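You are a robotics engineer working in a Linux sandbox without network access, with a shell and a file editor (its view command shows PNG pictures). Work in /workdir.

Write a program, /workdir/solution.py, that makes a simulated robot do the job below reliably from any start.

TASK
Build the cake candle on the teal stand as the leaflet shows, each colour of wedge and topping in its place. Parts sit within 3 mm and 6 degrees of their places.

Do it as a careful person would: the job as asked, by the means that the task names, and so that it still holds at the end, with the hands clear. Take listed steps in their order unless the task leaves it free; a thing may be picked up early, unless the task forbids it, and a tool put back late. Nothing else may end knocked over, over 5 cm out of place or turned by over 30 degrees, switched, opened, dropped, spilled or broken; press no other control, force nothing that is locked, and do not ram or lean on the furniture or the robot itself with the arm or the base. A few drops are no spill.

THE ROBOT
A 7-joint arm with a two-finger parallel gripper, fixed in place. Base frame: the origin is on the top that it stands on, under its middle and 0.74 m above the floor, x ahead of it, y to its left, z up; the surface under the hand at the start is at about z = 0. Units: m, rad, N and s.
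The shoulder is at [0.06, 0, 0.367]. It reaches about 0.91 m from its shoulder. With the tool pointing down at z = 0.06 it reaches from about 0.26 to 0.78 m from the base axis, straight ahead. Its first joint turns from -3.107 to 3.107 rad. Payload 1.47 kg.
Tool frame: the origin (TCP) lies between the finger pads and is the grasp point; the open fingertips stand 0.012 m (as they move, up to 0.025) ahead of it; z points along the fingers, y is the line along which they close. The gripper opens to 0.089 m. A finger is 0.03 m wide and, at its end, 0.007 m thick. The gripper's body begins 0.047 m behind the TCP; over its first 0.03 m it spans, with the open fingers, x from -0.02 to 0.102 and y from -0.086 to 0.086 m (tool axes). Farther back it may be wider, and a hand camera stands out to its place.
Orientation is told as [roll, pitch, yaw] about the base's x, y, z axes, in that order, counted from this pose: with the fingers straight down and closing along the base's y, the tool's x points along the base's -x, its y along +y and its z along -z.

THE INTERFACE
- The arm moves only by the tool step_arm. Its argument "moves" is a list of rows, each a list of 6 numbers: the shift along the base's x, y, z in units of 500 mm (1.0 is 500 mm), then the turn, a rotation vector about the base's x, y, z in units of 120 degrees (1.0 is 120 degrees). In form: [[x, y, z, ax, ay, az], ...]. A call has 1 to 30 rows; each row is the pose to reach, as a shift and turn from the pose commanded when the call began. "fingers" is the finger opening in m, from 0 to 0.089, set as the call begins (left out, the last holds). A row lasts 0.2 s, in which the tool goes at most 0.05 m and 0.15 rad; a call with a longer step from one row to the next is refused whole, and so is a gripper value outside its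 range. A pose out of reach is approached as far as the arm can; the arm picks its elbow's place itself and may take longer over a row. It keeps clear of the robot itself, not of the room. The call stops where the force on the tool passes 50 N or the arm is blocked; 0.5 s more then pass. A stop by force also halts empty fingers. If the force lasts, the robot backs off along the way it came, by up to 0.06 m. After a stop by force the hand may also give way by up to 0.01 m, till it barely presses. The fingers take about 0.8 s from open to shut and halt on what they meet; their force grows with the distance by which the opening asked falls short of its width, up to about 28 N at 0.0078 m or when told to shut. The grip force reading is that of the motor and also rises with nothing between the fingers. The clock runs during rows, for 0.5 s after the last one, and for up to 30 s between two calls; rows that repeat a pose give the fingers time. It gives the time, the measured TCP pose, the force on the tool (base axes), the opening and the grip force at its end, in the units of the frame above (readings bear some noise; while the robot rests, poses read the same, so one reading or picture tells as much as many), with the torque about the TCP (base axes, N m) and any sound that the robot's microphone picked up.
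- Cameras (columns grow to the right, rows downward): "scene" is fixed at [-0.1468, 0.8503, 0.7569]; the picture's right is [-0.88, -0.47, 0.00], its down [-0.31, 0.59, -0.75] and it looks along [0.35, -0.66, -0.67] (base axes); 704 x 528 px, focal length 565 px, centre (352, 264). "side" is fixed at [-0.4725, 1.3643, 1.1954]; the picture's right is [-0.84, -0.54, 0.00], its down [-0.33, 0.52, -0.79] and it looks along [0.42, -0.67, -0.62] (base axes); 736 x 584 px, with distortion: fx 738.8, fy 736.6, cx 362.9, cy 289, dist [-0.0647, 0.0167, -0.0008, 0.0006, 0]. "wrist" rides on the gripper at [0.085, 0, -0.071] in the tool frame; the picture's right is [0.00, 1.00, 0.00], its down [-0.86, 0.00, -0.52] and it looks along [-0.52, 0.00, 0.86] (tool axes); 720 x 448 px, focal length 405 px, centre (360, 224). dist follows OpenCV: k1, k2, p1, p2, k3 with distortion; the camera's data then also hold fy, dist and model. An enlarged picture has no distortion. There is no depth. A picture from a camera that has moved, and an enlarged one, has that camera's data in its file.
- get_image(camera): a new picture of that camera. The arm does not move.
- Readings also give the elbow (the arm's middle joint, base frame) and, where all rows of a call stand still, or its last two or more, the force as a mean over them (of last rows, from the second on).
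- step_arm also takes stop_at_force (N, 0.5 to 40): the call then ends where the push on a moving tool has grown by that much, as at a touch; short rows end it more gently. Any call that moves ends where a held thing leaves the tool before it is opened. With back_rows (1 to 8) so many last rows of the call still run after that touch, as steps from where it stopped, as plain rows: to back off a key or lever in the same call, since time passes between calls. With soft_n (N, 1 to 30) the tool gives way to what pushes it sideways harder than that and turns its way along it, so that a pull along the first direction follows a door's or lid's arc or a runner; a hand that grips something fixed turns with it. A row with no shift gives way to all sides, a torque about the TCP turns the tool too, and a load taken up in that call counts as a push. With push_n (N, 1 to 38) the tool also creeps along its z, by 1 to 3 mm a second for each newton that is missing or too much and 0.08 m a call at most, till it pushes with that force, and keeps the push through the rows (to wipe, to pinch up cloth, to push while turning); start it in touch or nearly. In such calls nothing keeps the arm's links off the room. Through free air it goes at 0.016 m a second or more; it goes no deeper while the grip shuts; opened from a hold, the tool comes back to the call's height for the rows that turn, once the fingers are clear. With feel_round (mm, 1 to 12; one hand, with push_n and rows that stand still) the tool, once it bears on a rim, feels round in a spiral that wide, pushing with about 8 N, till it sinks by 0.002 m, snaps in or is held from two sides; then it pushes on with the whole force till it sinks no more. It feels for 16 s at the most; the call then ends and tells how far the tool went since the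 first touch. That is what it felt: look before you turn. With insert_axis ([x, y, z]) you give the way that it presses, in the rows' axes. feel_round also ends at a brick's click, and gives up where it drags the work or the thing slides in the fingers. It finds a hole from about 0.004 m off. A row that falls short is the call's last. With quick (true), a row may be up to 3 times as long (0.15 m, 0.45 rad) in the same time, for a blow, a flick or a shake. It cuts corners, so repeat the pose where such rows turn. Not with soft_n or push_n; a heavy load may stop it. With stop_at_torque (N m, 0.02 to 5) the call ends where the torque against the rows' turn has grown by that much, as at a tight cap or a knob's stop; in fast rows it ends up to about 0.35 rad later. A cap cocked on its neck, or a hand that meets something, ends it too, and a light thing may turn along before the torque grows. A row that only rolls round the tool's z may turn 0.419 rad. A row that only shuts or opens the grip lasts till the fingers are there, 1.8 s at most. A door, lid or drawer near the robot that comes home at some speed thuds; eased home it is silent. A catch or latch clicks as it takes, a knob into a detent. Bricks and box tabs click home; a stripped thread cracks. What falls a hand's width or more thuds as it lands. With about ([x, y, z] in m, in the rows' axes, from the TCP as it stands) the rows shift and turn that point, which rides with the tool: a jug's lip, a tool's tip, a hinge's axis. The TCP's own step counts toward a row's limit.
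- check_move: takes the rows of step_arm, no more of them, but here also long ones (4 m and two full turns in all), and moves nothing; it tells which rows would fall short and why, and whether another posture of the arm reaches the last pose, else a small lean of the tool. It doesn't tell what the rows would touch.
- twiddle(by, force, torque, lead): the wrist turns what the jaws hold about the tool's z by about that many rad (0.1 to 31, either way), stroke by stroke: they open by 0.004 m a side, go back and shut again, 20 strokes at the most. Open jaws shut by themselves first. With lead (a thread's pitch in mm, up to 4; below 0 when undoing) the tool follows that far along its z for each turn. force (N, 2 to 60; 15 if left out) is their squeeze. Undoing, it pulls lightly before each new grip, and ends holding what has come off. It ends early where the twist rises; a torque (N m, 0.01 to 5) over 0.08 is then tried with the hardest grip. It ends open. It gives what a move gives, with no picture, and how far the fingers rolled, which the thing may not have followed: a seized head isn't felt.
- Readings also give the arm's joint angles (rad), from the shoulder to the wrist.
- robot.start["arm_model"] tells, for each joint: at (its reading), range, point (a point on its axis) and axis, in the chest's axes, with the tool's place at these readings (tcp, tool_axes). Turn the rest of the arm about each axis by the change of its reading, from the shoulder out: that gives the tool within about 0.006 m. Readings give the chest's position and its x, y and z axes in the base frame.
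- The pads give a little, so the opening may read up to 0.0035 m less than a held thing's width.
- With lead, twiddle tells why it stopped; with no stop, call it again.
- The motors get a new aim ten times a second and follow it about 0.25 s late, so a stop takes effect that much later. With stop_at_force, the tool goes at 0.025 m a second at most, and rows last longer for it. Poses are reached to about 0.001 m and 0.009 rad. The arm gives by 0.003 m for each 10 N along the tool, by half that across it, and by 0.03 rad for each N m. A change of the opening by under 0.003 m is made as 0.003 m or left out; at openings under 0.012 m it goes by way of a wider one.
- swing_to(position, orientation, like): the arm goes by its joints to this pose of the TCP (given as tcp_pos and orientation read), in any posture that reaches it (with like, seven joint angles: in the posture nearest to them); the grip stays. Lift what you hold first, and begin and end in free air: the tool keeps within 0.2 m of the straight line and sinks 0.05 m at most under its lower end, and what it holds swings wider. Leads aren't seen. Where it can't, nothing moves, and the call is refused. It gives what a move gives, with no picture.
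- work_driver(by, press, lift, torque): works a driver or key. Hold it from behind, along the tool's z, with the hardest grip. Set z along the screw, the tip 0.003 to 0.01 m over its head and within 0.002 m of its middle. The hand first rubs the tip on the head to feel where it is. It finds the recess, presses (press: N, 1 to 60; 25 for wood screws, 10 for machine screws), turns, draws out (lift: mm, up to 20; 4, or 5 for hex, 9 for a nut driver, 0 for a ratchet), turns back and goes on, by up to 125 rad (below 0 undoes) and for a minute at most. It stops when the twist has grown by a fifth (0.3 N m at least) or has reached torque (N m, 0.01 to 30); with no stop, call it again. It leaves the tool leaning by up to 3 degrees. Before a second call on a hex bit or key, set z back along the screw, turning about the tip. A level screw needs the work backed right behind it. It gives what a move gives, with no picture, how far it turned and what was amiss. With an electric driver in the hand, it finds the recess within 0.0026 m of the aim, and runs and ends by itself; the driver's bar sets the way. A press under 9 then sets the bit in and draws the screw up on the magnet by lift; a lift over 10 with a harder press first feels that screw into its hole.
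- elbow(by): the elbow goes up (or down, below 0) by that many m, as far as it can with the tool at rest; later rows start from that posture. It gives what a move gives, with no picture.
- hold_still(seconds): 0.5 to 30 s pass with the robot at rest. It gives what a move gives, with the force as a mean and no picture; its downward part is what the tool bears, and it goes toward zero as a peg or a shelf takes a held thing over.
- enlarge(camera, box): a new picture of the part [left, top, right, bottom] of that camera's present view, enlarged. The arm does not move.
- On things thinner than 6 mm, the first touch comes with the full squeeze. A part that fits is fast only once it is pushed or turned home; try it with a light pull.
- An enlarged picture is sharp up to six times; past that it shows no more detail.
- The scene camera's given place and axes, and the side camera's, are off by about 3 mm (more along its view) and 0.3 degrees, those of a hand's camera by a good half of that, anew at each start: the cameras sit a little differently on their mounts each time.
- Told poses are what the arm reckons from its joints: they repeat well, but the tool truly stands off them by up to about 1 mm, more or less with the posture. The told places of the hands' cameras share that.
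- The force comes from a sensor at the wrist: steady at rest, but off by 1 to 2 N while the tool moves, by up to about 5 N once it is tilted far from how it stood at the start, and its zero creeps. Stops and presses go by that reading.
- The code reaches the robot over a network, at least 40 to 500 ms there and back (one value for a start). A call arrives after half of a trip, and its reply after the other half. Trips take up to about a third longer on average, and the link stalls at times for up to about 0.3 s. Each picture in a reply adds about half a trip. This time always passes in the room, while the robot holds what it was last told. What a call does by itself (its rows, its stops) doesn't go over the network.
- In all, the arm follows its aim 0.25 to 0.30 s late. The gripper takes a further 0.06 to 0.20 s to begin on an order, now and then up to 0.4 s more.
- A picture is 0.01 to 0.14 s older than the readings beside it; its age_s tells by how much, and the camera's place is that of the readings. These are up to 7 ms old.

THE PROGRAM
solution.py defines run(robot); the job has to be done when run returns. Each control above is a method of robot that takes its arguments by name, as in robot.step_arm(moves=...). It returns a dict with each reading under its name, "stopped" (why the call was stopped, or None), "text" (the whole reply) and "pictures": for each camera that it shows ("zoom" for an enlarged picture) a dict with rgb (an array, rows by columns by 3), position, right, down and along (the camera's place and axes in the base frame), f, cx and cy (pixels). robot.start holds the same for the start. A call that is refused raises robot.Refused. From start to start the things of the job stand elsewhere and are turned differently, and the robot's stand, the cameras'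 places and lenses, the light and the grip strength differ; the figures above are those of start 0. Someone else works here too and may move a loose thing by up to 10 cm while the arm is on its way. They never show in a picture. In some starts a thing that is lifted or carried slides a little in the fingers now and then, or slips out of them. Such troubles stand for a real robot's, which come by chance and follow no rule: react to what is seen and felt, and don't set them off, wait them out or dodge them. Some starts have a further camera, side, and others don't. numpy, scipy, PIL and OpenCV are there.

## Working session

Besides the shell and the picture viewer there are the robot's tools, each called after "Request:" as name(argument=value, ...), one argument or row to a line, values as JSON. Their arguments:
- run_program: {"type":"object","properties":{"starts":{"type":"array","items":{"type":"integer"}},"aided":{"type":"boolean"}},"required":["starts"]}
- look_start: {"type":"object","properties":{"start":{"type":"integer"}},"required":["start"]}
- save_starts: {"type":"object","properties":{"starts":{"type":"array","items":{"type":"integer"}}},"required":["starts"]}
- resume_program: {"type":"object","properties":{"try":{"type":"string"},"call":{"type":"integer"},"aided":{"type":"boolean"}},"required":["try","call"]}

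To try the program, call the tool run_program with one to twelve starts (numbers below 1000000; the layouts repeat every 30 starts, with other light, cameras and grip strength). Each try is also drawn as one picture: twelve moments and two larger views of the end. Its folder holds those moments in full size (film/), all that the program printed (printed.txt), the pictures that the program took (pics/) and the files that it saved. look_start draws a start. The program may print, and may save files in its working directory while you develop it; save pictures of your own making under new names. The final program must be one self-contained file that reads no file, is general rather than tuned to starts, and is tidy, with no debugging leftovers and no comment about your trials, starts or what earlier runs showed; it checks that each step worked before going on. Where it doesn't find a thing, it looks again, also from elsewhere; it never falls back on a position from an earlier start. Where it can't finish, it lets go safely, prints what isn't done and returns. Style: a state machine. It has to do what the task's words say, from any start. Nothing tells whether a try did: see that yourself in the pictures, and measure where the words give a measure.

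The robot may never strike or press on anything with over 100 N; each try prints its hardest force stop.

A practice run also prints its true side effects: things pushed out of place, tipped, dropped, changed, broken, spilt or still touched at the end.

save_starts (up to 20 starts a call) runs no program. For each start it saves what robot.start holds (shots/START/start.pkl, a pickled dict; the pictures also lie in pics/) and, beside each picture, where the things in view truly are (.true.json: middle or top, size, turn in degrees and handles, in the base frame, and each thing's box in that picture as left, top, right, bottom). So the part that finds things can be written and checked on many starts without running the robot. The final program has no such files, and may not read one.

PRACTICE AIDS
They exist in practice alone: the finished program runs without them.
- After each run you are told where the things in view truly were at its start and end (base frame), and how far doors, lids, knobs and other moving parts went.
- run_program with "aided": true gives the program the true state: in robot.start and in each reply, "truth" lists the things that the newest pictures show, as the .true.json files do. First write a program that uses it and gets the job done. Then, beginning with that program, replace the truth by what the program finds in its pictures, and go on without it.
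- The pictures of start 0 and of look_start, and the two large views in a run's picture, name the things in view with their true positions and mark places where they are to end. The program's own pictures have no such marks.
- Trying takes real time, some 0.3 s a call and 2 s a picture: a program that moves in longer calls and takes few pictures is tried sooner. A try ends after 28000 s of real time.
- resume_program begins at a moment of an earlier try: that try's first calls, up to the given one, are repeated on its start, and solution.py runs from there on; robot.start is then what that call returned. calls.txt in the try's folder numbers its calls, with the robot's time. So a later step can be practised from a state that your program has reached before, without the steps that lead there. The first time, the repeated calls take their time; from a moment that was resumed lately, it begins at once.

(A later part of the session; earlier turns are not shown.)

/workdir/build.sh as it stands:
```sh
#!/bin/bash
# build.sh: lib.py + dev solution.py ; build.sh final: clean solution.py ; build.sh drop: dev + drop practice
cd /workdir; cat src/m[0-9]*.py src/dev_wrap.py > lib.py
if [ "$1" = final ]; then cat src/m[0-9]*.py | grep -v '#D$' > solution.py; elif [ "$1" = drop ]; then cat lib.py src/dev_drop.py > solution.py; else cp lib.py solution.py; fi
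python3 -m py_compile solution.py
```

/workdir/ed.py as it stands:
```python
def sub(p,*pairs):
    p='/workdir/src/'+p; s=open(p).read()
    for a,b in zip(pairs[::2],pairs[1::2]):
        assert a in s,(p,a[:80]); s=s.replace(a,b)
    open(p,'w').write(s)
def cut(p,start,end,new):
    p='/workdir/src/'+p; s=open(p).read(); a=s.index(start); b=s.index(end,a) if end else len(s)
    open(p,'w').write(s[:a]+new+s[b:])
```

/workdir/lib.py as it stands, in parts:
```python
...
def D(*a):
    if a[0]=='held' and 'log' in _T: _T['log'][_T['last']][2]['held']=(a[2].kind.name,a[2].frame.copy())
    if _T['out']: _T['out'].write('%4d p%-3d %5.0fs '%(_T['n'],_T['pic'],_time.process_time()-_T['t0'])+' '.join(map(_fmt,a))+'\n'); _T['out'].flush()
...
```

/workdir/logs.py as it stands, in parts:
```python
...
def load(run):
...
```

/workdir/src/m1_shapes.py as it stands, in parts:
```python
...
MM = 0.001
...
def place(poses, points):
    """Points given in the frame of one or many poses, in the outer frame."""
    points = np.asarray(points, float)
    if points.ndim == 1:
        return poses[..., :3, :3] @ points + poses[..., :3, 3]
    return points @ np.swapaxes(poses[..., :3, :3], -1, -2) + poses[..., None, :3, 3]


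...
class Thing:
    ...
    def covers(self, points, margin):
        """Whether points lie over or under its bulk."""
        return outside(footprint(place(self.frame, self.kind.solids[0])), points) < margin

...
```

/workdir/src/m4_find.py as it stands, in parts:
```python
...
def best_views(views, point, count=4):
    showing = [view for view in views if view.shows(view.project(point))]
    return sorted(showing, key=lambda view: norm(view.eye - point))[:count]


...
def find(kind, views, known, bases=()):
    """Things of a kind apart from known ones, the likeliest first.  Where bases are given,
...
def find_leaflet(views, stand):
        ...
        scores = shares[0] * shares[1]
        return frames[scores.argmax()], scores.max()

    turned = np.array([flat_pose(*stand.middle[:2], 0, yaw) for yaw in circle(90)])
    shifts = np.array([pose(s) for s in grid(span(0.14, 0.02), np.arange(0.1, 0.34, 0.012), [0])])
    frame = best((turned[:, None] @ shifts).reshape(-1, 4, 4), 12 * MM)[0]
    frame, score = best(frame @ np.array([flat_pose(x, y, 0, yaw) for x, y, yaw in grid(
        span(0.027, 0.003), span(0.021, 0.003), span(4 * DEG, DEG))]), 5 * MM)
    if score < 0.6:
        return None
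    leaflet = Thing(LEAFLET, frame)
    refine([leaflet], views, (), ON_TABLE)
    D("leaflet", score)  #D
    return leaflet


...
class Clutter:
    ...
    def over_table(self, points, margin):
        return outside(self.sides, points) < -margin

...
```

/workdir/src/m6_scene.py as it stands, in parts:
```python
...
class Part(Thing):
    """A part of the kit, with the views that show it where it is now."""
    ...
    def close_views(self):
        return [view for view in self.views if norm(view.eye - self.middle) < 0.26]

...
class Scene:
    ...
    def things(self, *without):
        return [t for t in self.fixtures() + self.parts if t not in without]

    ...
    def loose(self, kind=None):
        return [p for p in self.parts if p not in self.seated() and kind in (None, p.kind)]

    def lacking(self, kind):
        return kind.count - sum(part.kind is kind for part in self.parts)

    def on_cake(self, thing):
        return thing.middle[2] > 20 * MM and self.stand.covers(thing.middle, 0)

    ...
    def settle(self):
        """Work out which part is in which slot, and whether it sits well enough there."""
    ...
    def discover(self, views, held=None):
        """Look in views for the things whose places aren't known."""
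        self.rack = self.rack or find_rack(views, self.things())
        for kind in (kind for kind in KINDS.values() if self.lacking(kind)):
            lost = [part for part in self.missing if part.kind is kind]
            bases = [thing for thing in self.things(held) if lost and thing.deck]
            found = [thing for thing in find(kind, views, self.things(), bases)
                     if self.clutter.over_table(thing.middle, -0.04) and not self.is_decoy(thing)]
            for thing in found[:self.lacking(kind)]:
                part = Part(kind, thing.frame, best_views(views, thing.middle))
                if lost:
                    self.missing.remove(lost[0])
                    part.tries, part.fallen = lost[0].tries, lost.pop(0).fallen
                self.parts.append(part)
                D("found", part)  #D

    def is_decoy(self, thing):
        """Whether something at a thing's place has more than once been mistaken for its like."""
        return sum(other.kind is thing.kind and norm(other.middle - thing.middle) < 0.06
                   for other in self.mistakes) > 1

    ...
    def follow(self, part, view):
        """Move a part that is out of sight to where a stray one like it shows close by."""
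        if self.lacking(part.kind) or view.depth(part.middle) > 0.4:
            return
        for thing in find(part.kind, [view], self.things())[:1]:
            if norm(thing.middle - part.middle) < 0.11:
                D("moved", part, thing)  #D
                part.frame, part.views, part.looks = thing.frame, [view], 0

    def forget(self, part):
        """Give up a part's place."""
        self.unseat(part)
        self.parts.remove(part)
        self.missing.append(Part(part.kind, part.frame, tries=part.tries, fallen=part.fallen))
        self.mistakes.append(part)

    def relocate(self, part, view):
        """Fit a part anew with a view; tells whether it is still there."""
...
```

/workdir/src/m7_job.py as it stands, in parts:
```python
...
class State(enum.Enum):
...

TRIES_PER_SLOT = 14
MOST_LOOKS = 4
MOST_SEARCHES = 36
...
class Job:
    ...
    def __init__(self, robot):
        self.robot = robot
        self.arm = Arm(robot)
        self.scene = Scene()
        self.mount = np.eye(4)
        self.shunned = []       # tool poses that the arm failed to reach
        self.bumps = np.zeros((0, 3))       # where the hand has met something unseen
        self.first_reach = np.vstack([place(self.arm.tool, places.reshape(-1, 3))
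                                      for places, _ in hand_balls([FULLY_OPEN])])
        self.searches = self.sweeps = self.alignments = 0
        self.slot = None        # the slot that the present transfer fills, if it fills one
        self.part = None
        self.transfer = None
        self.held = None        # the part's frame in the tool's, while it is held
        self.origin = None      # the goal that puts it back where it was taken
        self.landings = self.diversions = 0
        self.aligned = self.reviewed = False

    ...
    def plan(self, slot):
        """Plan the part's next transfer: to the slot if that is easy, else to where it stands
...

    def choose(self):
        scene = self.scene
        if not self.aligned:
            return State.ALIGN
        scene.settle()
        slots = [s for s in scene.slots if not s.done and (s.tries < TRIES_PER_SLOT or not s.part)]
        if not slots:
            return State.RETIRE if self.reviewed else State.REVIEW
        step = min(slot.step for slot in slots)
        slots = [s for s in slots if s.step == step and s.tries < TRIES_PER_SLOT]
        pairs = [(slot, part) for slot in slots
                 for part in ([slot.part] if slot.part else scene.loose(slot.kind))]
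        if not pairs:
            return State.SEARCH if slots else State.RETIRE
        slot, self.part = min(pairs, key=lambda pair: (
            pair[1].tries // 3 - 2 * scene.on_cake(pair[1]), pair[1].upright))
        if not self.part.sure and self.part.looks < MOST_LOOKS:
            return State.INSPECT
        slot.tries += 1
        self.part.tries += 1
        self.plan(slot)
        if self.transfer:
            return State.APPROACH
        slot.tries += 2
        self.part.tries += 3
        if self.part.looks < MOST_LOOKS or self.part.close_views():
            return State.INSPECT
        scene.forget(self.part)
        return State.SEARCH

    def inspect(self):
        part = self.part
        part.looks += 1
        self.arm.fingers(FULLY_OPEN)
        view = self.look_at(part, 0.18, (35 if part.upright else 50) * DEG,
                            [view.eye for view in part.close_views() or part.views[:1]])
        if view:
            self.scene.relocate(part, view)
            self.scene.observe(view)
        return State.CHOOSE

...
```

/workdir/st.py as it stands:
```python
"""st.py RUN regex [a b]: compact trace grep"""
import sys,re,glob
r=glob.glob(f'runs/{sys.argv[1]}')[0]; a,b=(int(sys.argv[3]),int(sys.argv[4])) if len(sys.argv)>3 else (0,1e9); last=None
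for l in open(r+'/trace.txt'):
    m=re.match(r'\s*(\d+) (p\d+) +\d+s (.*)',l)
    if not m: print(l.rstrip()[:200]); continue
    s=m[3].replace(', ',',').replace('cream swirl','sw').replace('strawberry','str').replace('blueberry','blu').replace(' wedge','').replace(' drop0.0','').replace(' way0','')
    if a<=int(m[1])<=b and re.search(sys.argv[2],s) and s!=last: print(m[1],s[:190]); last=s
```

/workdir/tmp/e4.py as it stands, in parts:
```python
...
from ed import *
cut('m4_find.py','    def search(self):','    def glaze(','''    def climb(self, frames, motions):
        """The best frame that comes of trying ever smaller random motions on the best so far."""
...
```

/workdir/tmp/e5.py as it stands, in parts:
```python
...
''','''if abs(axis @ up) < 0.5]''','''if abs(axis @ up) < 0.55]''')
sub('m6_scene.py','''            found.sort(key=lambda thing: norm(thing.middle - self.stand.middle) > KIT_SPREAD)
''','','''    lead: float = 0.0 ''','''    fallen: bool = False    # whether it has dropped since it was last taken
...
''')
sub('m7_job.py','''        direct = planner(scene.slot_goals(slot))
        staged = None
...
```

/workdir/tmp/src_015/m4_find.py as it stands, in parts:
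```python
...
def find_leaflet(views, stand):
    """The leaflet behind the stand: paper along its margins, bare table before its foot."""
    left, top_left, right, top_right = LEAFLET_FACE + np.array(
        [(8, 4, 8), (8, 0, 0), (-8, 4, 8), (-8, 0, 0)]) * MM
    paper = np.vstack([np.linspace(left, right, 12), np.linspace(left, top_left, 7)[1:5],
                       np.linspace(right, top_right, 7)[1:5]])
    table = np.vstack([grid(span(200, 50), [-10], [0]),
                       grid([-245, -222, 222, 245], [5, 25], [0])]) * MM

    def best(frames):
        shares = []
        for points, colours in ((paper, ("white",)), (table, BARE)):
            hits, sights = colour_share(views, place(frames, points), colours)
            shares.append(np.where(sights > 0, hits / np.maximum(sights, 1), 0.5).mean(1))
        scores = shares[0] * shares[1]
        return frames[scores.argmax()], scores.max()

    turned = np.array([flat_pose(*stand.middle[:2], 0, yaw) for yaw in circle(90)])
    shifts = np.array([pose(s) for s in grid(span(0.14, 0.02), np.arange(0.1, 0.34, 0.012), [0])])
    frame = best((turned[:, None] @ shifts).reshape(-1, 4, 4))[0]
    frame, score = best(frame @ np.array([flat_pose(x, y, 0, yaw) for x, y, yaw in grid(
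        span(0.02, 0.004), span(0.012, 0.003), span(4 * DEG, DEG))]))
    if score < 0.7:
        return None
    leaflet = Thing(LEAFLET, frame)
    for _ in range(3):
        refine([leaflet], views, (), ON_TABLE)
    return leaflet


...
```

```bash
cd /workdir && python3 - <<'E'
from ed import *
sub('m4_find.py','if score < 0.6:\n        return None\n    leaflet','if score < 0.7:\n        return None\n    leaflet')
sub('m6_scene.py','''            found = [thing for thing in find(kind, views, self.things(), bases)
                     if self.clutter.over_table(thing.middle, -0.04) and not self.is_decoy(thing)]
            for thing in found[:self.lacking(kind)]:
                part = Part(kind, thing.frame, best_views(views, thing.middle))
                if lost:
                    self.missing.remove(lost[0])
                    part.tries, part.fallen = lost[0].tries, lost.pop(0).fallen
                self.parts.append(part)
                D("found", part)  #D
''','''            for thing in self.strays(kind, views, bases)[:self.lacking(kind)]:
                part = Part(kind, thing.frame, best_views(views, thing.middle))
                if lost:
                    self.missing.remove(lost[0])
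                    part.fallen = lost.pop(0).fallen
                self.parts.append(part)
                D("found", part)  #D

    def strays(self, kind, views, bases=()):
        """Things of a kind that show in views and aren't known yet, the likeliest first."""
        return [thing for thing in find(kind, views, self.things(), bases)
                if self.clutter.over_table(thing.middle, -0.04) and not self.is_decoy(thing)
                and not self.leaflet.covers(thing.middle, 7 * MM)]
''',
'for thing in find(part.kind, [view], self.things())[:1]:','for thing in self.strays(part.kind, [view])[:1]:',
'Part(part.kind, part.frame, tries=part.tries, fallen=part.fallen)','Part(part.kind, part.frame, fallen=part.fallen)')
sub('m7_job.py','TRIES_PER_SLOT = 14\n','MOST_CHOICES = 300\nMOST_TRIES = 12\n',
'self.searches = self.sweeps = self.alignments = 0','self.choices = self.searches = self.sweeps = self.alignments = 0')
cut('m7_job.py','    def choose(self):','    def inspect(self):','''    def choose(self):
        scene = self.scene
        self.choices += 1
        if not self.aligned:
            return State.ALIGN
        scene.settle()
        slots = [s for s in scene.slots if not s.done and (s.tries < MOST_TRIES or not s.part)]
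        if not slots or self.choices > MOST_CHOICES:
            return State.RETIRE if self.reviewed else State.REVIEW
        step = min(slot.step for slot in slots)
        pairs = [(slot, part) for slot in slots if slot.step == step
                 for part in ([slot.part] if slot.part else scene.loose(slot.kind))]
        if not pairs:
            return State.SEARCH
        slot, part = min(pairs, key=lambda pair: (
            pair[1].tries // 3 - 2 * scene.on_cake(pair[1]), pair[1].upright))
        self.part = part
        if not part.sure and part.looks < MOST_LOOKS:
            return State.INSPECT
        self.plan(slot)
        (slot if slot.part else part).tries += 1 if self.transfer else 3
        doubtful = not self.transfer and part.looks >= MOST_LOOKS and not part.close_views()
        if doubtful or part.tries > MOST_TRIES:
            scene.forget(part)
            return State.SEARCH
        return State.APPROACH if self.transfer else State.INSPECT

''')
E
./build.sh; python3 st.py 016_start55 'SLIP|found|SEARCH|relocate|plan' 60 200 | cut -c1-150 | head -50; python3 st.py 016_start47 'SLIP|found|plan' 30 460 | cut -c1-150 | grep -A4 SLIP
```

```text
64 relocate 1 0.86 0.86 1 <brown [248,341,53] t0 y-120 ERR [0.4,0.6,-0.7] t0 dy0.2>
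64 plan <yellow [299,224,24] t0 y-48 ERR [-0.6,-0.4,-0.5] t0 dy-0.4> 4 <cost1.3 w48 op64 place0 goal [295,341,30] t0> None
67 relocate 2 0.94 0.94 1 <yellow [300,225,24] t0 y-48 ERR [-0.4,0.7,-0.5] t0 dy-0.3>
81 relocate 1 0.94 0.94 1 <yellow [293,342,53] t0 y-60 ERR [0.1,0.8,-0.7] t0 dy0.3>
81 plan <pink [85,511,24] t0 y150 ERR [-0.7,-0.9,-0.5] t0 dy0.0> 6 <cost1.2 w48 op64 place0 goal [316,382,30] t0> None
84 relocate 4 0.96 0.94 1 <pink [86,512,24] t0 y150 ERR [-0.0,-0.0,-0.5] t0 dy0.2>
98 relocate 1 0.94 0.94 1 <pink [317,381,53] t0 y0 ERR [-0.0,0.5,-0.8] t0 dy0.1>
98 plan <brown [216,545,24] t0 y-6 ERR [-1.2,-0.6,-0.5] t0 dy-0.0> 8 <cost0.8 w48 op64 place0 goal [293,421,30] t0> None
101 relocate 4 0.93 0.92 1 <brown [217,546,24] t0 y-6 ERR [-0.2,-0.3,-0.5] t0 dy-0.3>
115 relocate 1 0.79 0.79 1 <brown [292,420,54] t0 y60 ERR [0.3,-0.3,-0.0] t0 dy0.1>
115 plan <yellow [201,654,24] t0 y-87 ERR [-0.4,0.3,-0.5] t0 dy-0.1> 10 <cost8.4 w48 op64 place45 goal [246,419,30] t0> None
118 relocate 4 0.90 0.92 1 <yellow [201,654,24] t0 y-87 ERR [0.2,-0.4,-0.5] t0 dy-0.3>
124 plan <yellow [201,654,24] t0 y-87 ERR [0.2,-0.4,-0.5] t0 dy-0.3> 10 <cost8.3 w48 op64 place45 goal [246,419,30] t0> None
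127 relocate 1 0.00 0.00 0.00 <yellow [104,652,11] t4 y-99 ERR [-45.6,22.0,-13.1] t0 dy-5.5>
127 -- SEARCH
130 found <yellow [149,629,23] t0 y-93 ERR [-1.0,-0.9,-0.5] t0 dy-0.4>
130 plan <yellow [149,629,23] t0 y-93 ERR [-1.0,-0.9,-0.5] t0 dy-0.4> 10 <cost8.5 w48 op64 place45 goal [246,419,30] t0> None
133 relocate 2 0.83 0.92 1 <yellow [151,629,23] t0 y-93 ERR [1.2,-0.8,-0.5] t0 dy-0.3>
138 SLIP <yellow [151,629,23] t0 y-93 ERR [1.2,-0.8,-0.5] t0 dy-0.3>
138 -- SEARCH
163 found <sw [572,138,12] t53 y92 ERR [7.0,0.1,-5.0] t0>
163 -- SEARCH
185 relocate 4 0.62 0.48 0.14 <sw [234,33,16] t0 y1 ERR [0.5,-0.4,-0.5] t0>
185 relocate 1 0.37 0.37 0.02 <sw [232,35,12] t53 y-108 ERR [-1.1,2.1,-5.0] t0>
185 -- SEARCH
125 SLIP <brown [427,596,23] t0 y-35 ERR [-0.3,-0.1,-0.5] t0 dy-0.1>
128 found <brown [426,594,24] t0 y-35 ERR [1.1,0.4,-0.5] t0 dy-0.1>
131 plan <brown [425,595,23] t0 y-35 ERR [0.3,1.2,-0.5] t0 dy0.1> 8 <cost0.9 w48 op64 place0 goal [293,420,30] t0> None
149 plan <yellow [152,590,24] t0 y-104 ERR [-0.0,1.5,-0.5] t0 dy0.1> 10 <cost8.2 w48 op64 place45 goal [247,420,30] t0> None
167 plan <candle [405,725,45] t0 y0 ERR [1.0,1.3,0.0] t0> 12 <cost1.6 w42 op58 place20 goal [271,380,30] t0> None
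--
274 SLIP <blu [287,88,14] t0 y0 ERR [-0.3,0.7,0.7] t0>
277 found <blu [378,239,13] t127 y-91 ERR [-0.3,-0.4,3.8] t82>
291 plan <blu [380,238,10] t82 y-102 ERR [1.7,-0.6,0.6] t82> 5 None <cost2.6 w28 op44 place0 goal [68,390,8] t82>
312 plan <blu [70,403,10] t82 y77 ERR [1.1,-0.0,0.6] t82> 5 <cost6.7 w20 op36 place82 goal [297,336,61] t0> None
335 plan <str [221,380,79] t0 y-180 ERR [-0.1,0.4,-0.2] t0> 1 <cost1.5 w23 op39 place0 goal [219,380,61] t0> None
```

```bash
cd /workdir && python3 st.py 016_start55 '.' 133 215 | cut -c1-150 | grep -v "CHOOSE\|merit" | head -70; python3 - <<'E'
from logs import *
P=load('016_start55')
for d in P:
    if 138<d['n']<205:
        t=[t for t in d['truth'] if 'yellow wax' in t['name'] and t['centre'][1]>.36]
        print(d['n'],np.round(d['raw']['position'],2),[(x['centre'],x['tilt'],x.get('box')) for x in t])
E
```

```text
133 relocate 2 0.83 0.92 1 <yellow [151,629,23] t0 y-93 ERR [1.2,-0.8,-0.5] t0 dy-0.3>
133 near True room 15.00
133 -- GRIP
137 grip 47.60 48.00 [0.04,-0.33,-0.13]
138 STOPPED step_arm stopped in row 4: the held thing left the tool; the commanded pose is now the measured one
138 -- CARRY
138 SLIP <yellow [151,629,23] t0 y-93 ERR [1.2,-0.8,-0.5] t0 dy-0.3>
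138 -- SEARCH
141 -- SEARCH
144 -- SEARCH
148 -- SEARCH
152 -- SEARCH
156 -- SEARCH
159 -- SEARCH
163 found <sw [572,138,12] t53 y92 ERR [7.0,0.1,-5.0] t0>
163 -- SEARCH
166 -- SEARCH
170 -- SEARCH
175 -- SEARCH
178 -- SEARCH
181 -- SEARCH
185 gone <sw [235,24,11] t128 y-74 ERR [2.4,-8.9,-6.1] t0>
185 relocate 4 0.62 0.48 0.14 <sw [234,33,16] t0 y1 ERR [0.5,-0.4,-0.5] t0>
185 relocate 1 0.37 0.37 0.02 <sw [232,35,12] t53 y-108 ERR [-1.1,2.1,-5.0] t0>
185 -- SEARCH
189 -- SEARCH
192 -- SEARCH
195 -- SEARCH
199 -- SEARCH
202 found <yellow [149,635,24] t0 y-93 ERR [0.3,0.6,-0.5] t0 dy0.9>
202 -- INSPECT
206 relocate 2 0.92 0.94 0.38 <yellow [150,634,23] t0 y-93 ERR [0.7,0.1,-0.5] t0 dy0.8>
206 -- INSPECT
209 relocate 2 0.96 0.94 0.41 <yellow [149,635,24] t0 y-93 ERR [-0.1,0.9,0.1] t0 dy0.8>
209 plan <yellow [149,635,24] t0 y-93 ERR [-0.1,0.9,0.1] t0 dy0.8> 10 <cost8.6 w48 op64 place45 goal [246,419,30] t0> None
209 -- APPROACH
213 relocate 3 0.96 0.92 0.33 <yellow [150,634,24] t0 y-93 ERR [0.5,0.5,0.0] t0 dy0.8>
213 near True room 15.00
213 -- GRIP
141 [0.15 0.63 0.27] [([0.149, 0.634, 0.024], 0, None)]
144 [0.3  0.63 0.22] [([0.149, 0.634, 0.024], 0, None)]
148 [-0.06  0.51  0.14] [([0.149, 0.634, 0.024], 0, None)]
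152 [0.05 0.72 0.38] [([0.149, 0.634, 0.024], 0, None)]
156 [0.43 0.36 0.38] [([0.149, 0.634, 0.024], 0, None)]
159 [0.31 0.48 0.38] [([0.149, 0.634, 0.024], 0, None)]
163 [0.17 0.36 0.38] [([0.149, 0.634, 0.024], 0, None)]
166 [0.07 0.36 0.38] [([0.149, 0.634, 0.024], 0, None)]
170 [ 0.62 -0.12  0.38] [([0.149, 0.634, 0.024], 0, None)]
175 [0.22 0.72 0.38] [([0.149, 0.634, 0.024], 0, None)]
178 [0.62 0.36 0.31] [([0.149, 0.634, 0.024], 0, None)]
181 [0.5  0.48 0.31] [([0.149, 0.634, 0.024], 0, None)]
185 [ 0.23 -0.22  0.31] [([0.149, 0.634, 0.024], 0, None)]
189 [0.37 0.38 0.31] [([0.149, 0.634, 0.024], 0, None)]
192 [0.23 0.22 0.31] [([0.149, 0.634, 0.024], 0, None)]
195 [0.25 0.26 0.31] [([0.149, 0.634, 0.024], 0, None)]
199 [0.22 0.6  0.31] [([0.149, 0.634, 0.024], 0, None)]
202 [0.19 0.36 0.38] [([0.149, 0.634, 0.024], 0, None)]
```

```bash
cd /workdir && python3 - <<'E'
from ed import *
sub('m6_scene.py','''    def forget(self, part):
        """Give up a part's place."""
''','''    def forget(self, part):
        """Give up a part's place."""
''','''fallen=part.fallen))
        self.mistakes.append(part)
''','''fallen=part.fallen))
        if not part.fallen or part.views:
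            self.mistakes.append(part)
''')
E
./build.sh drop
```

```text
(no output)
```

Request:
run_program(
  starts=[82,83,86,88,102,92],
  aided=true,
)

```text
start 82: the program ran to its end; ended at 1996 s after 943 calls; force stops 1, the hardest at 50 N; side effects: ck flower on the floor; picture: runs/017_start82/film.png
truly, at the start (base frame, m): pink wax cake wedge middle [0.4, 0.701, 0.024], turned -35.0 degrees; wax strawberry middle [0.272, 0.282, 0.018], turned 76.0 degrees; brown wax cake wedge middle [0.11, 0.52, 0.024], turned 170.0 degrees; wax cream swirl middle [0.403, 0.515, 0.017], turned 57.0 degrees; yellow wax cake wedge middle [0.247, 0.7, 0.024], turned 25.0 degrees; wax blueberry middle [0.477, 0.097, 0.013], turned -105.0 degrees; pink wax cake wedge middle [0.56, 0.166, 0.024], turned 0.0 degrees; wax strawberry middle [0.302, 0.547, 0.018], turned 107.0 degrees; brown wax cake wedge middle [0.206, 0.568, 0.024], turned -115.0 degrees; wax cream swirl middle [0.344, 0.194, 0.017], turned 48.0 degrees; yellow wax cake wedge middle [0.297, 0.034, 0.024], turned 61.0 degrees; wax blueberry middle [0.229, 0.245, 0.013], turned -107.0 degrees; cream centre candle middle [0.137, 0.672, 0.045], turned -179.0 degrees; purple wax flower middle [0.142, 0.361, 0.007], turned 144.0 degrees; teal cake stand middle [0.27, 0.43, 0.018], turned -90.0 degrees
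truly, at the end (base frame, m): pink wax cake wedge middle [0.224, 0.429, 0.054], turned 180.0 degrees; wax strawberry middle [0.323, 0.43, 0.079], turned 81.0 degrees; brown wax cake wedge middle [0.246, 0.389, 0.054], turned -120.0 degrees; wax cream swirl middle [0.243, 0.383, 0.078], turned 43.0 degrees; yellow wax cake wedge middle [0.294, 0.389, 0.054], turned -60.0 degrees; wax blueberry middle [0.296, 0.384, 0.074], turned 134.0 degrees; pink wax cake wedge middle [0.318, 0.43, 0.054], turned 1.0 degrees; wax strawberry middle [0.219, 0.428, 0.079], turned -57.0 degrees; brown wax cake wedge middle [0.294, 0.471, 0.054], turned 60.0 degrees; wax cream swirl middle [0.296, 0.476, 0.078], turned -14.0 degrees; yellow wax cake wedge middle [0.246, 0.471, 0.054], turned 120.0 degrees; wax blueberry middle [0.243, 0.476, 0.074], turned -77.0 degrees; cream centre candle middle [0.269, 0.43, 0.075], turned -142.0 degrees; purple wax flower middle [-0.696, -0.521, -0.723], turned -115.0 degrees; teal cake stand middle [0.27, 0.43, 0.018], turned -90.0 degrees; leaflet middle [0.564, 0.454, 0.133], turned -87.0 degrees
The brown wedge slipped out of the fingers.
The pink wedge slipped out of the fingers.
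The brown wedge slipped out of the fingers.
The candle slipped out of the fingers.
The strawberry slipped out of the fingers.
The flower slipped out of the fingers.
Not done: a flower of step 6 is not in its place.

start 83: the program ran to its end; ended at 2328 s after 1104 calls; force stops 0; side effects: none; picture: runs/017_start83/film.png
truly, at the start (base frame, m): pink wax cake wedge middle [0.632, 0.309, 0.024], turned -108.0 degrees; wax strawberry middle [0.306, -0.253, 0.018], turned -69.0 degrees; brown wax cake wedge middle [0.326, 0.192, 0.024], turned 128.0 degrees; wax cream swirl middle [0.29, 0.072, 0.017], turned -73.0 degrees; yellow wax cake wedge middle [0.584, 0.026, 0.024], turned 140.0 degrees; wax blueberry middle [0.256, 0.126, 0.013], turned 13.0 degrees; pink wax cake wedge middle [0.327, 0.006, 0.024], turned -139.0 degrees; wax strawberry middle [0.299, -0.176, 0.018], turned -171.0 degrees; brown wax cake wedge middle [0.613, 0.179, 0.024], turned 57.0 degrees; wax cream swirl middle [0.35, -0.116, 0.017], turned -76.0 degrees; yellow wax cake wedge middle [0.411, -0.044, 0.024], turned -85.0 degrees; wax blueberry middle [0.592, -0.046, 0.013], turned 38.0 degrees; cream centre candle middle [0.373, 0.27, 0.045], turned 152.0 degrees; purple wax flower middle [0.224, -0.072, 0.007], turned 161.0 degrees; teal cake stand middle [0.495, 0.113, 0.018], turned -135.0 degrees; topping rack middle [0.453, -0.127, 0.009], turned -135.0 degrees
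truly, at the end (base frame, m): pink wax cake wedge middle [0.529, 0.08, 0.054], turned -45.0 degrees; wax strawberry middle [0.459, 0.149, 0.079], turned 80.0 degrees; brown wax cake wedge middle [0.451, 0.101, 0.054], turned -165.0 degrees; wax cream swirl middle [0.547, 0.126, 0.078], turned 103.0 degrees; yellow wax cake wedge middle [0.483, 0.068, 0.054], turned -105.0 degrees; wax blueberry middle [0.482, 0.063, 0.074], turned 72.0 degrees; pink wax cake wedge middle [0.463, 0.146, 0.054], turned 135.0 degrees; wax strawberry middle [0.533, 0.077, 0.079], turned -81.0 degrees; brown wax cake wedge middle [0.541, 0.124, 0.054], turned 15.0 degrees; wax cream swirl middle [0.446, 0.1, 0.078], turned -151.0 degrees; yellow wax cake wedge middle [0.507, 0.158, 0.054], turned 74.0 degrees; wax blueberry middle [0.51, 0.164, 0.074], turned -145.0 degrees; cream centre candle middle [0.496, 0.113, 0.075], turned -172.0 degrees; purple wax flower middle [0.364, 0.014, 0.018], turned 149.0 degrees; teal cake stand middle [0.495, 0.113, 0.018], turned -135.0 degrees; topping rack middle [0.453, -0.127, 0.009], turned -135.0 degrees
The brown wedge slipped out of the fingers.
The yellow wedge slipped out of the fingers.
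The brown wedge slipped out of the fingers.
The candle slipped out of the fingers.
The blueberry slipped out of the fingers.
The flower slipped out of the fingers.
Not done: a flower of step 6 is not in its place.

start 86: the program ran to its end; ended at 996 s after 503 calls; force stops 0; side effects: none; picture: runs/017_start86/film.png
truly, at the start (base frame, m): pink wax cake wedge middle [0.316, 0.736, 0.024], turned -54.0 degrees; wax strawberry middle [0.503, 0.2, 0.018], turned 82.0 degrees; brown wax cake wedge middle [0.111, 0.578, 0.024], turned -57.0 degrees; wax cream swirl middle [0.354, 0.369, 0.017], turned 94.0 degrees; yellow wax cake wedge middle [0.209, 0.691, 0.024], turned -19.0 degrees; wax blueberry middle [0.13, 0.413, 0.013], turned 152.0 degrees; pink wax cake wedge middle [0.257, 0.31, 0.024], turned 20.0 degrees; wax strawberry middle [0.421, 0.523, 0.018], turned -3.0 degrees; brown wax cake wedge middle [0.338, 0.628, 0.024], turned 23.0 degrees; wax cream swirl middle [0.507, 0.106, 0.017], turned -121.0 degrees; yellow wax cake wedge middle [0.094, 0.332, 0.024], turned -69.0 degrees; wax blueberry middle [0.348, 0.299, 0.013], turned 53.0 degrees; cream centre candle middle [0.113, 0.721, 0.045], turned -74.0 degrees; purple wax flower middle [0.231, 0.088, 0.007], turned 171.0 degrees; teal cake stand middle [0.27, 0.48, 0.018], turned -90.0 degrees; topping rack middle [0.41, 0.28, 0.009], turned -90.0 degrees
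truly, at the end (base frame, m): pink wax cake wedge middle [0.317, 0.48, 0.054], turned 1.0 degrees; wax strawberry middle [0.323, 0.481, 0.079], turned 143.0 degrees; brown wax cake wedge middle [0.293, 0.52, 0.054], turned 60.0 degrees; wax cream swirl middle [0.296, 0.525, 0.078], turned -178.0 degrees; yellow wax cake wedge middle [0.293, 0.44, 0.054], turned -60.0 degrees; wax blueberry middle [0.297, 0.436, 0.074], turned 47.0 degrees; pink wax cake wedge middle [0.223, 0.48, 0.054], turned 180.0 degrees; wax strawberry middle [0.217, 0.48, 0.079], turned 42.0 degrees; brown wax cake wedge middle [0.248, 0.439, 0.054], turned -120.0 degrees; wax cream swirl middle [0.245, 0.434, 0.078], turned 72.0 degrees; yellow wax cake wedge middle [0.248, 0.519, 0.054], turned 120.0 degrees; wax blueberry middle [0.246, 0.524, 0.074], turned -33.0 degrees; cream centre candle middle [0.27, 0.48, 0.075], turned -58.0 degrees; purple wax flower middle [0.271, 0.48, 0.105], turned 149.0 degrees; teal cake stand middle [0.27, 0.48, 0.018], turned -90.0 degrees; topping rack middle [0.41, 0.28, 0.009], turned -90.0 degrees
The yellow wedge slipped out of the fingers.
The brown wedge slipped out of the fingers.
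The candle slipped out of the fingers.
The blueberry slipped out of the fingers.
The flower slipped out of the fingers.
The cake is built.

start 88: the program ran to its end; ended at 1096 s after 516 calls; force stops 0; side effects: none; picture: runs/017_start88/film.png
truly, at the start (base frame, m): pink wax cake wedge middle [0.402, 0.721, 0.024], turned 88.0 degrees; wax strawberry middle [0.43, 0.444, 0.018], turned -110.0 degrees; brown wax cake wedge middle [0.114, 0.451, 0.024], turned 81.0 degrees; wax cream swirl middle [0.371, 0.569, 0.017], turned -178.0 degrees; yellow wax cake wedge middle [0.243, 0.725, 0.024], turned 93.0 degrees; wax blueberry middle [0.194, 0.207, 0.013], turned -118.0 degrees; pink wax cake wedge middle [0.303, 0.104, 0.024], turned 50.0 degrees; wax strawberry middle [0.07, 0.389, 0.018], turned -144.0 degrees; brown wax cake wedge middle [0.034, 0.635, 0.024], turned -1.0 degrees; wax cream swirl middle [0.503, 0.162, 0.017], turned -43.0 degrees; yellow wax cake wedge middle [0.315, 0.277, 0.024], turned 116.0 degrees; wax blueberry middle [0.593, 0.17, 0.013], turned 9.0 degrees; cream centre candle middle [0.318, 0.577, 0.045], turned 6.0 degrees; purple wax flower middle [0.355, 0.023, 0.007], turned -38.0 degrees; teal cake stand middle [0.27, 0.43, 0.018], turned -90.0 degrees; topping rack middle [0.41, 0.23, 0.009], turned -90.0 degrees
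truly, at the end (base frame, m): pink wax cake wedge middle [0.224, 0.429, 0.054], turned 180.0 degrees; wax strawberry middle [0.43, 0.444, 0.018], turned -110.0 degrees; brown wax cake wedge middle [0.294, 0.471, 0.054], turned 59.0 degrees; wax cream swirl middle [0.371, 0.569, 0.017], turned -178.0 degrees; yellow wax cake wedge middle [0.293, 0.39, 0.054], turned -60.0 degrees; wax blueberry middle [0.194, 0.207, 0.013], turned -118.0 degrees; pink wax cake wedge middle [0.316, 0.431, 0.054], turned 0.0 degrees; wax strawberry middle [0.07, 0.389, 0.018], turned -144.0 degrees; brown wax cake wedge middle [0.247, 0.39, 0.054], turned -120.0 degrees; wax cream swirl middle [0.503, 0.162, 0.017], turned -43.0 degrees; yellow wax cake wedge middle [0.247, 0.47, 0.054], turned 120.0 degrees; wax blueberry middle [0.593, 0.17, 0.013], turned 9.0 degrees; cream centre candle middle [-0.035, 0.53, 0.021], turned -101.0 degrees; purple wax flower middle [0.355, 0.023, 0.007], turned -38.0 degrees; teal cake stand middle [0.27, 0.43, 0.018], turned -90.0 degrees; topping rack middle [0.41, 0.23, 0.009], turned -90.0 degrees
The brown wedge slipped out of the fingers.
The pink wedge slipped out of the fingers.
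The brown wedge slipped out of the fingers.
The candle slipped out of the fingers.
There is no way to a place for the candle - it is put straight down.
There is no way to a place for the candle - it is put straight down.
Not done: a strawberry of step 5 is not in its place.
Not done: a cream swirl of step 5 is not in its place.
Not done: a blueberry of step 5 is not in its place.
Not done: a strawberry of step 5 is not in its place.
Not done: a cream swirl of step 5 is not in its place.
Not done: a blueberry of step 5 is not in its place.
Not done: a candle of step 4 is not in its place.
Not done: a flower of step 6 is not in its place.

start 102: the program ran to its end; ended at 993 s after 451 calls; force stops 0; side effects: none; picture: runs/017_start102/film.png
truly, at the start (base frame, m): pink wax cake wedge middle [0.748, 0.339, 0.024], turned 13.0 degrees; wax strawberry middle [0.22, 0.078, 0.018], turned -135.0 degrees; brown wax cake wedge middle [0.396, 0.358, 0.024], turned 157.0 degrees; wax cream swirl middle [0.295, 0.056, 0.017], turned 175.0 degrees; yellow wax cake wedge middle [0.522, 0.467, 0.024], turned -135.0 degrees; wax blueberry middle [0.349, -0.015, 0.013], turned -8.0 degrees; pink wax cake wedge middle [0.228, -0.129, 0.024], turned 64.0 degrees; wax strawberry middle [0.613, 0.281, 0.018], turned -76.0 degrees; brown wax cake wedge middle [0.566, 0.126, 0.024], turned 25.0 degrees; wax cream swirl middle [0.307, 0.26, 0.017], turned -73.0 degrees; yellow wax cake wedge middle [0.392, 0.072, 0.024], turned -105.0 degrees; wax blueberry middle [0.303, 0.327, 0.013], turned -69.0 degrees; cream centre candle middle [0.641, 0.374, 0.045], turned -149.0 degrees; purple wax flower middle [0.196, 0.13, 0.007], turned -63.0 degrees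; teal cake stand middle [0.46, 0.219, 0.018], turned -135.0 degrees
truly, at the end (base frame, m): pink wax cake wedge middle [0.493, 0.187, 0.054], turned -45.0 degrees; wax strawberry middle [0.497, 0.183, 0.079], turned 31.0 degrees; brown wax cake wedge middle [0.504, 0.232, 0.054], turned 15.0 degrees; wax cream swirl middle [0.409, 0.206, 0.078], turned -170.0 degrees; yellow wax cake wedge middle [0.472, 0.264, 0.054], turned 75.0 degrees; wax blueberry middle [0.445, 0.168, 0.074], turned -23.0 degrees; pink wax cake wedge middle [0.426, 0.252, 0.054], turned 135.0 degrees; wax strawberry middle [0.422, 0.257, 0.079], turned -30.0 degrees; brown wax cake wedge middle [0.415, 0.207, 0.054], turned -165.0 degrees; wax cream swirl middle [0.509, 0.234, 0.078], turned 139.0 degrees; yellow wax cake wedge middle [0.447, 0.174, 0.054], turned -105.0 degrees; wax blueberry middle [0.474, 0.269, 0.074], turned -91.0 degrees; cream centre candle middle [0.459, 0.219, 0.075], turned 152.0 degrees; purple wax flower middle [0.459, 0.219, 0.105], turned -75.0 degrees; teal cake stand middle [0.46, 0.219, 0.018], turned -135.0 degrees; topping rack middle [0.417, -0.021, 0.009], turned -135.0 degrees
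The pink wedge slipped out of the fingers.
The pink wedge slipped out of the fingers.
The candle slipped out of the fingers.
The blueberry slipped out of the fingers.
The flower slipped out of the fingers.
The cake is built.

start 92: the program ran to its end; ended at 3134 s after 1441 calls; force stops 0; side effects: none; picture: runs/017_start92/film.png
truly, at the start (base frame, m): pink wax cake wedge middle [0.182, 0.626, 0.024], turned 19.0 degrees; wax strawberry middle [0.509, 0.217, 0.018], turned -3.0 degrees; brown wax cake wedge middle [0.133, 0.282, 0.024], turned -17.0 degrees; wax cream swirl middle [0.433, 0.626, 0.017], turned -73.0 degrees; yellow wax cake wedge middle [0.207, 0.762, 0.024], turned 54.0 degrees; wax blueberry middle [0.412, 0.476, 0.013], turned -140.0 degrees; pink wax cake wedge middle [0.33, 0.264, 0.024], turned 161.0 degrees; wax strawberry middle [0.372, 0.045, 0.018], turned 159.0 degrees; brown wax cake wedge middle [0.281, 0.66, 0.024], turned -11.0 degrees; wax cream swirl middle [0.215, 0.156, 0.017], turned 58.0 degrees; yellow wax cake wedge middle [0.139, 0.454, 0.024], turned 176.0 degrees; wax blueberry middle [0.235, 0.353, 0.013], turned 140.0 degrees; cream centre candle middle [0.353, 0.627, 0.045], turned 8.0 degrees; purple wax flower middle [0.539, 0.161, 0.007], turned -64.0 degrees; topping rack middle [0.41, 0.28, 0.009], turned -90.0 degrees; leaflet middle [0.579, 0.505, 0.133], turned -90.0 degrees
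truly, at the end (base frame, m): pink wax cake wedge middle [0.317, 0.481, 0.054], turned -2.0 degrees; wax strawberry middle [0.322, 0.481, 0.079], turned -179.0 degrees; brown wax cake wedge middle [0.293, 0.521, 0.054], turned 60.0 degrees; wax cream swirl middle [0.244, 0.436, 0.078], turned -43.0 degrees; yellow wax cake wedge middle [0.294, 0.439, 0.054], turned -60.0 degrees; wax blueberry middle [0.297, 0.434, 0.074], turned -49.0 degrees; pink wax cake wedge middle [0.223, 0.48, 0.054], turned -178.0 degrees; wax strawberry middle [0.216, 0.48, 0.079], turned 115.0 degrees; brown wax cake wedge middle [0.247, 0.44, 0.054], turned -120.0 degrees; wax cream swirl middle [0.295, 0.526, 0.078], turned 75.0 degrees; yellow wax cake wedge middle [0.247, 0.521, 0.054], turned 121.0 degrees; wax blueberry middle [0.244, 0.525, 0.074], turned -130.0 degrees; cream centre candle middle [0.27, 0.481, 0.075], turned 31.0 degrees; purple wax flower middle [0.27, 0.481, 0.105], turned -30.0 degrees; teal cake stand middle [0.27, 0.48, 0.018], turned -90.0 degrees; topping rack middle [0.41, 0.28, 0.009], turned -90.0 degrees
The pink wedge slipped out of the fingers.
The brown wedge slipped out of the fingers.
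The candle slipped out of the fingers.
The strawberry slipped out of the fingers.
The flower slipped out of the fingers.
The cake is built.
```

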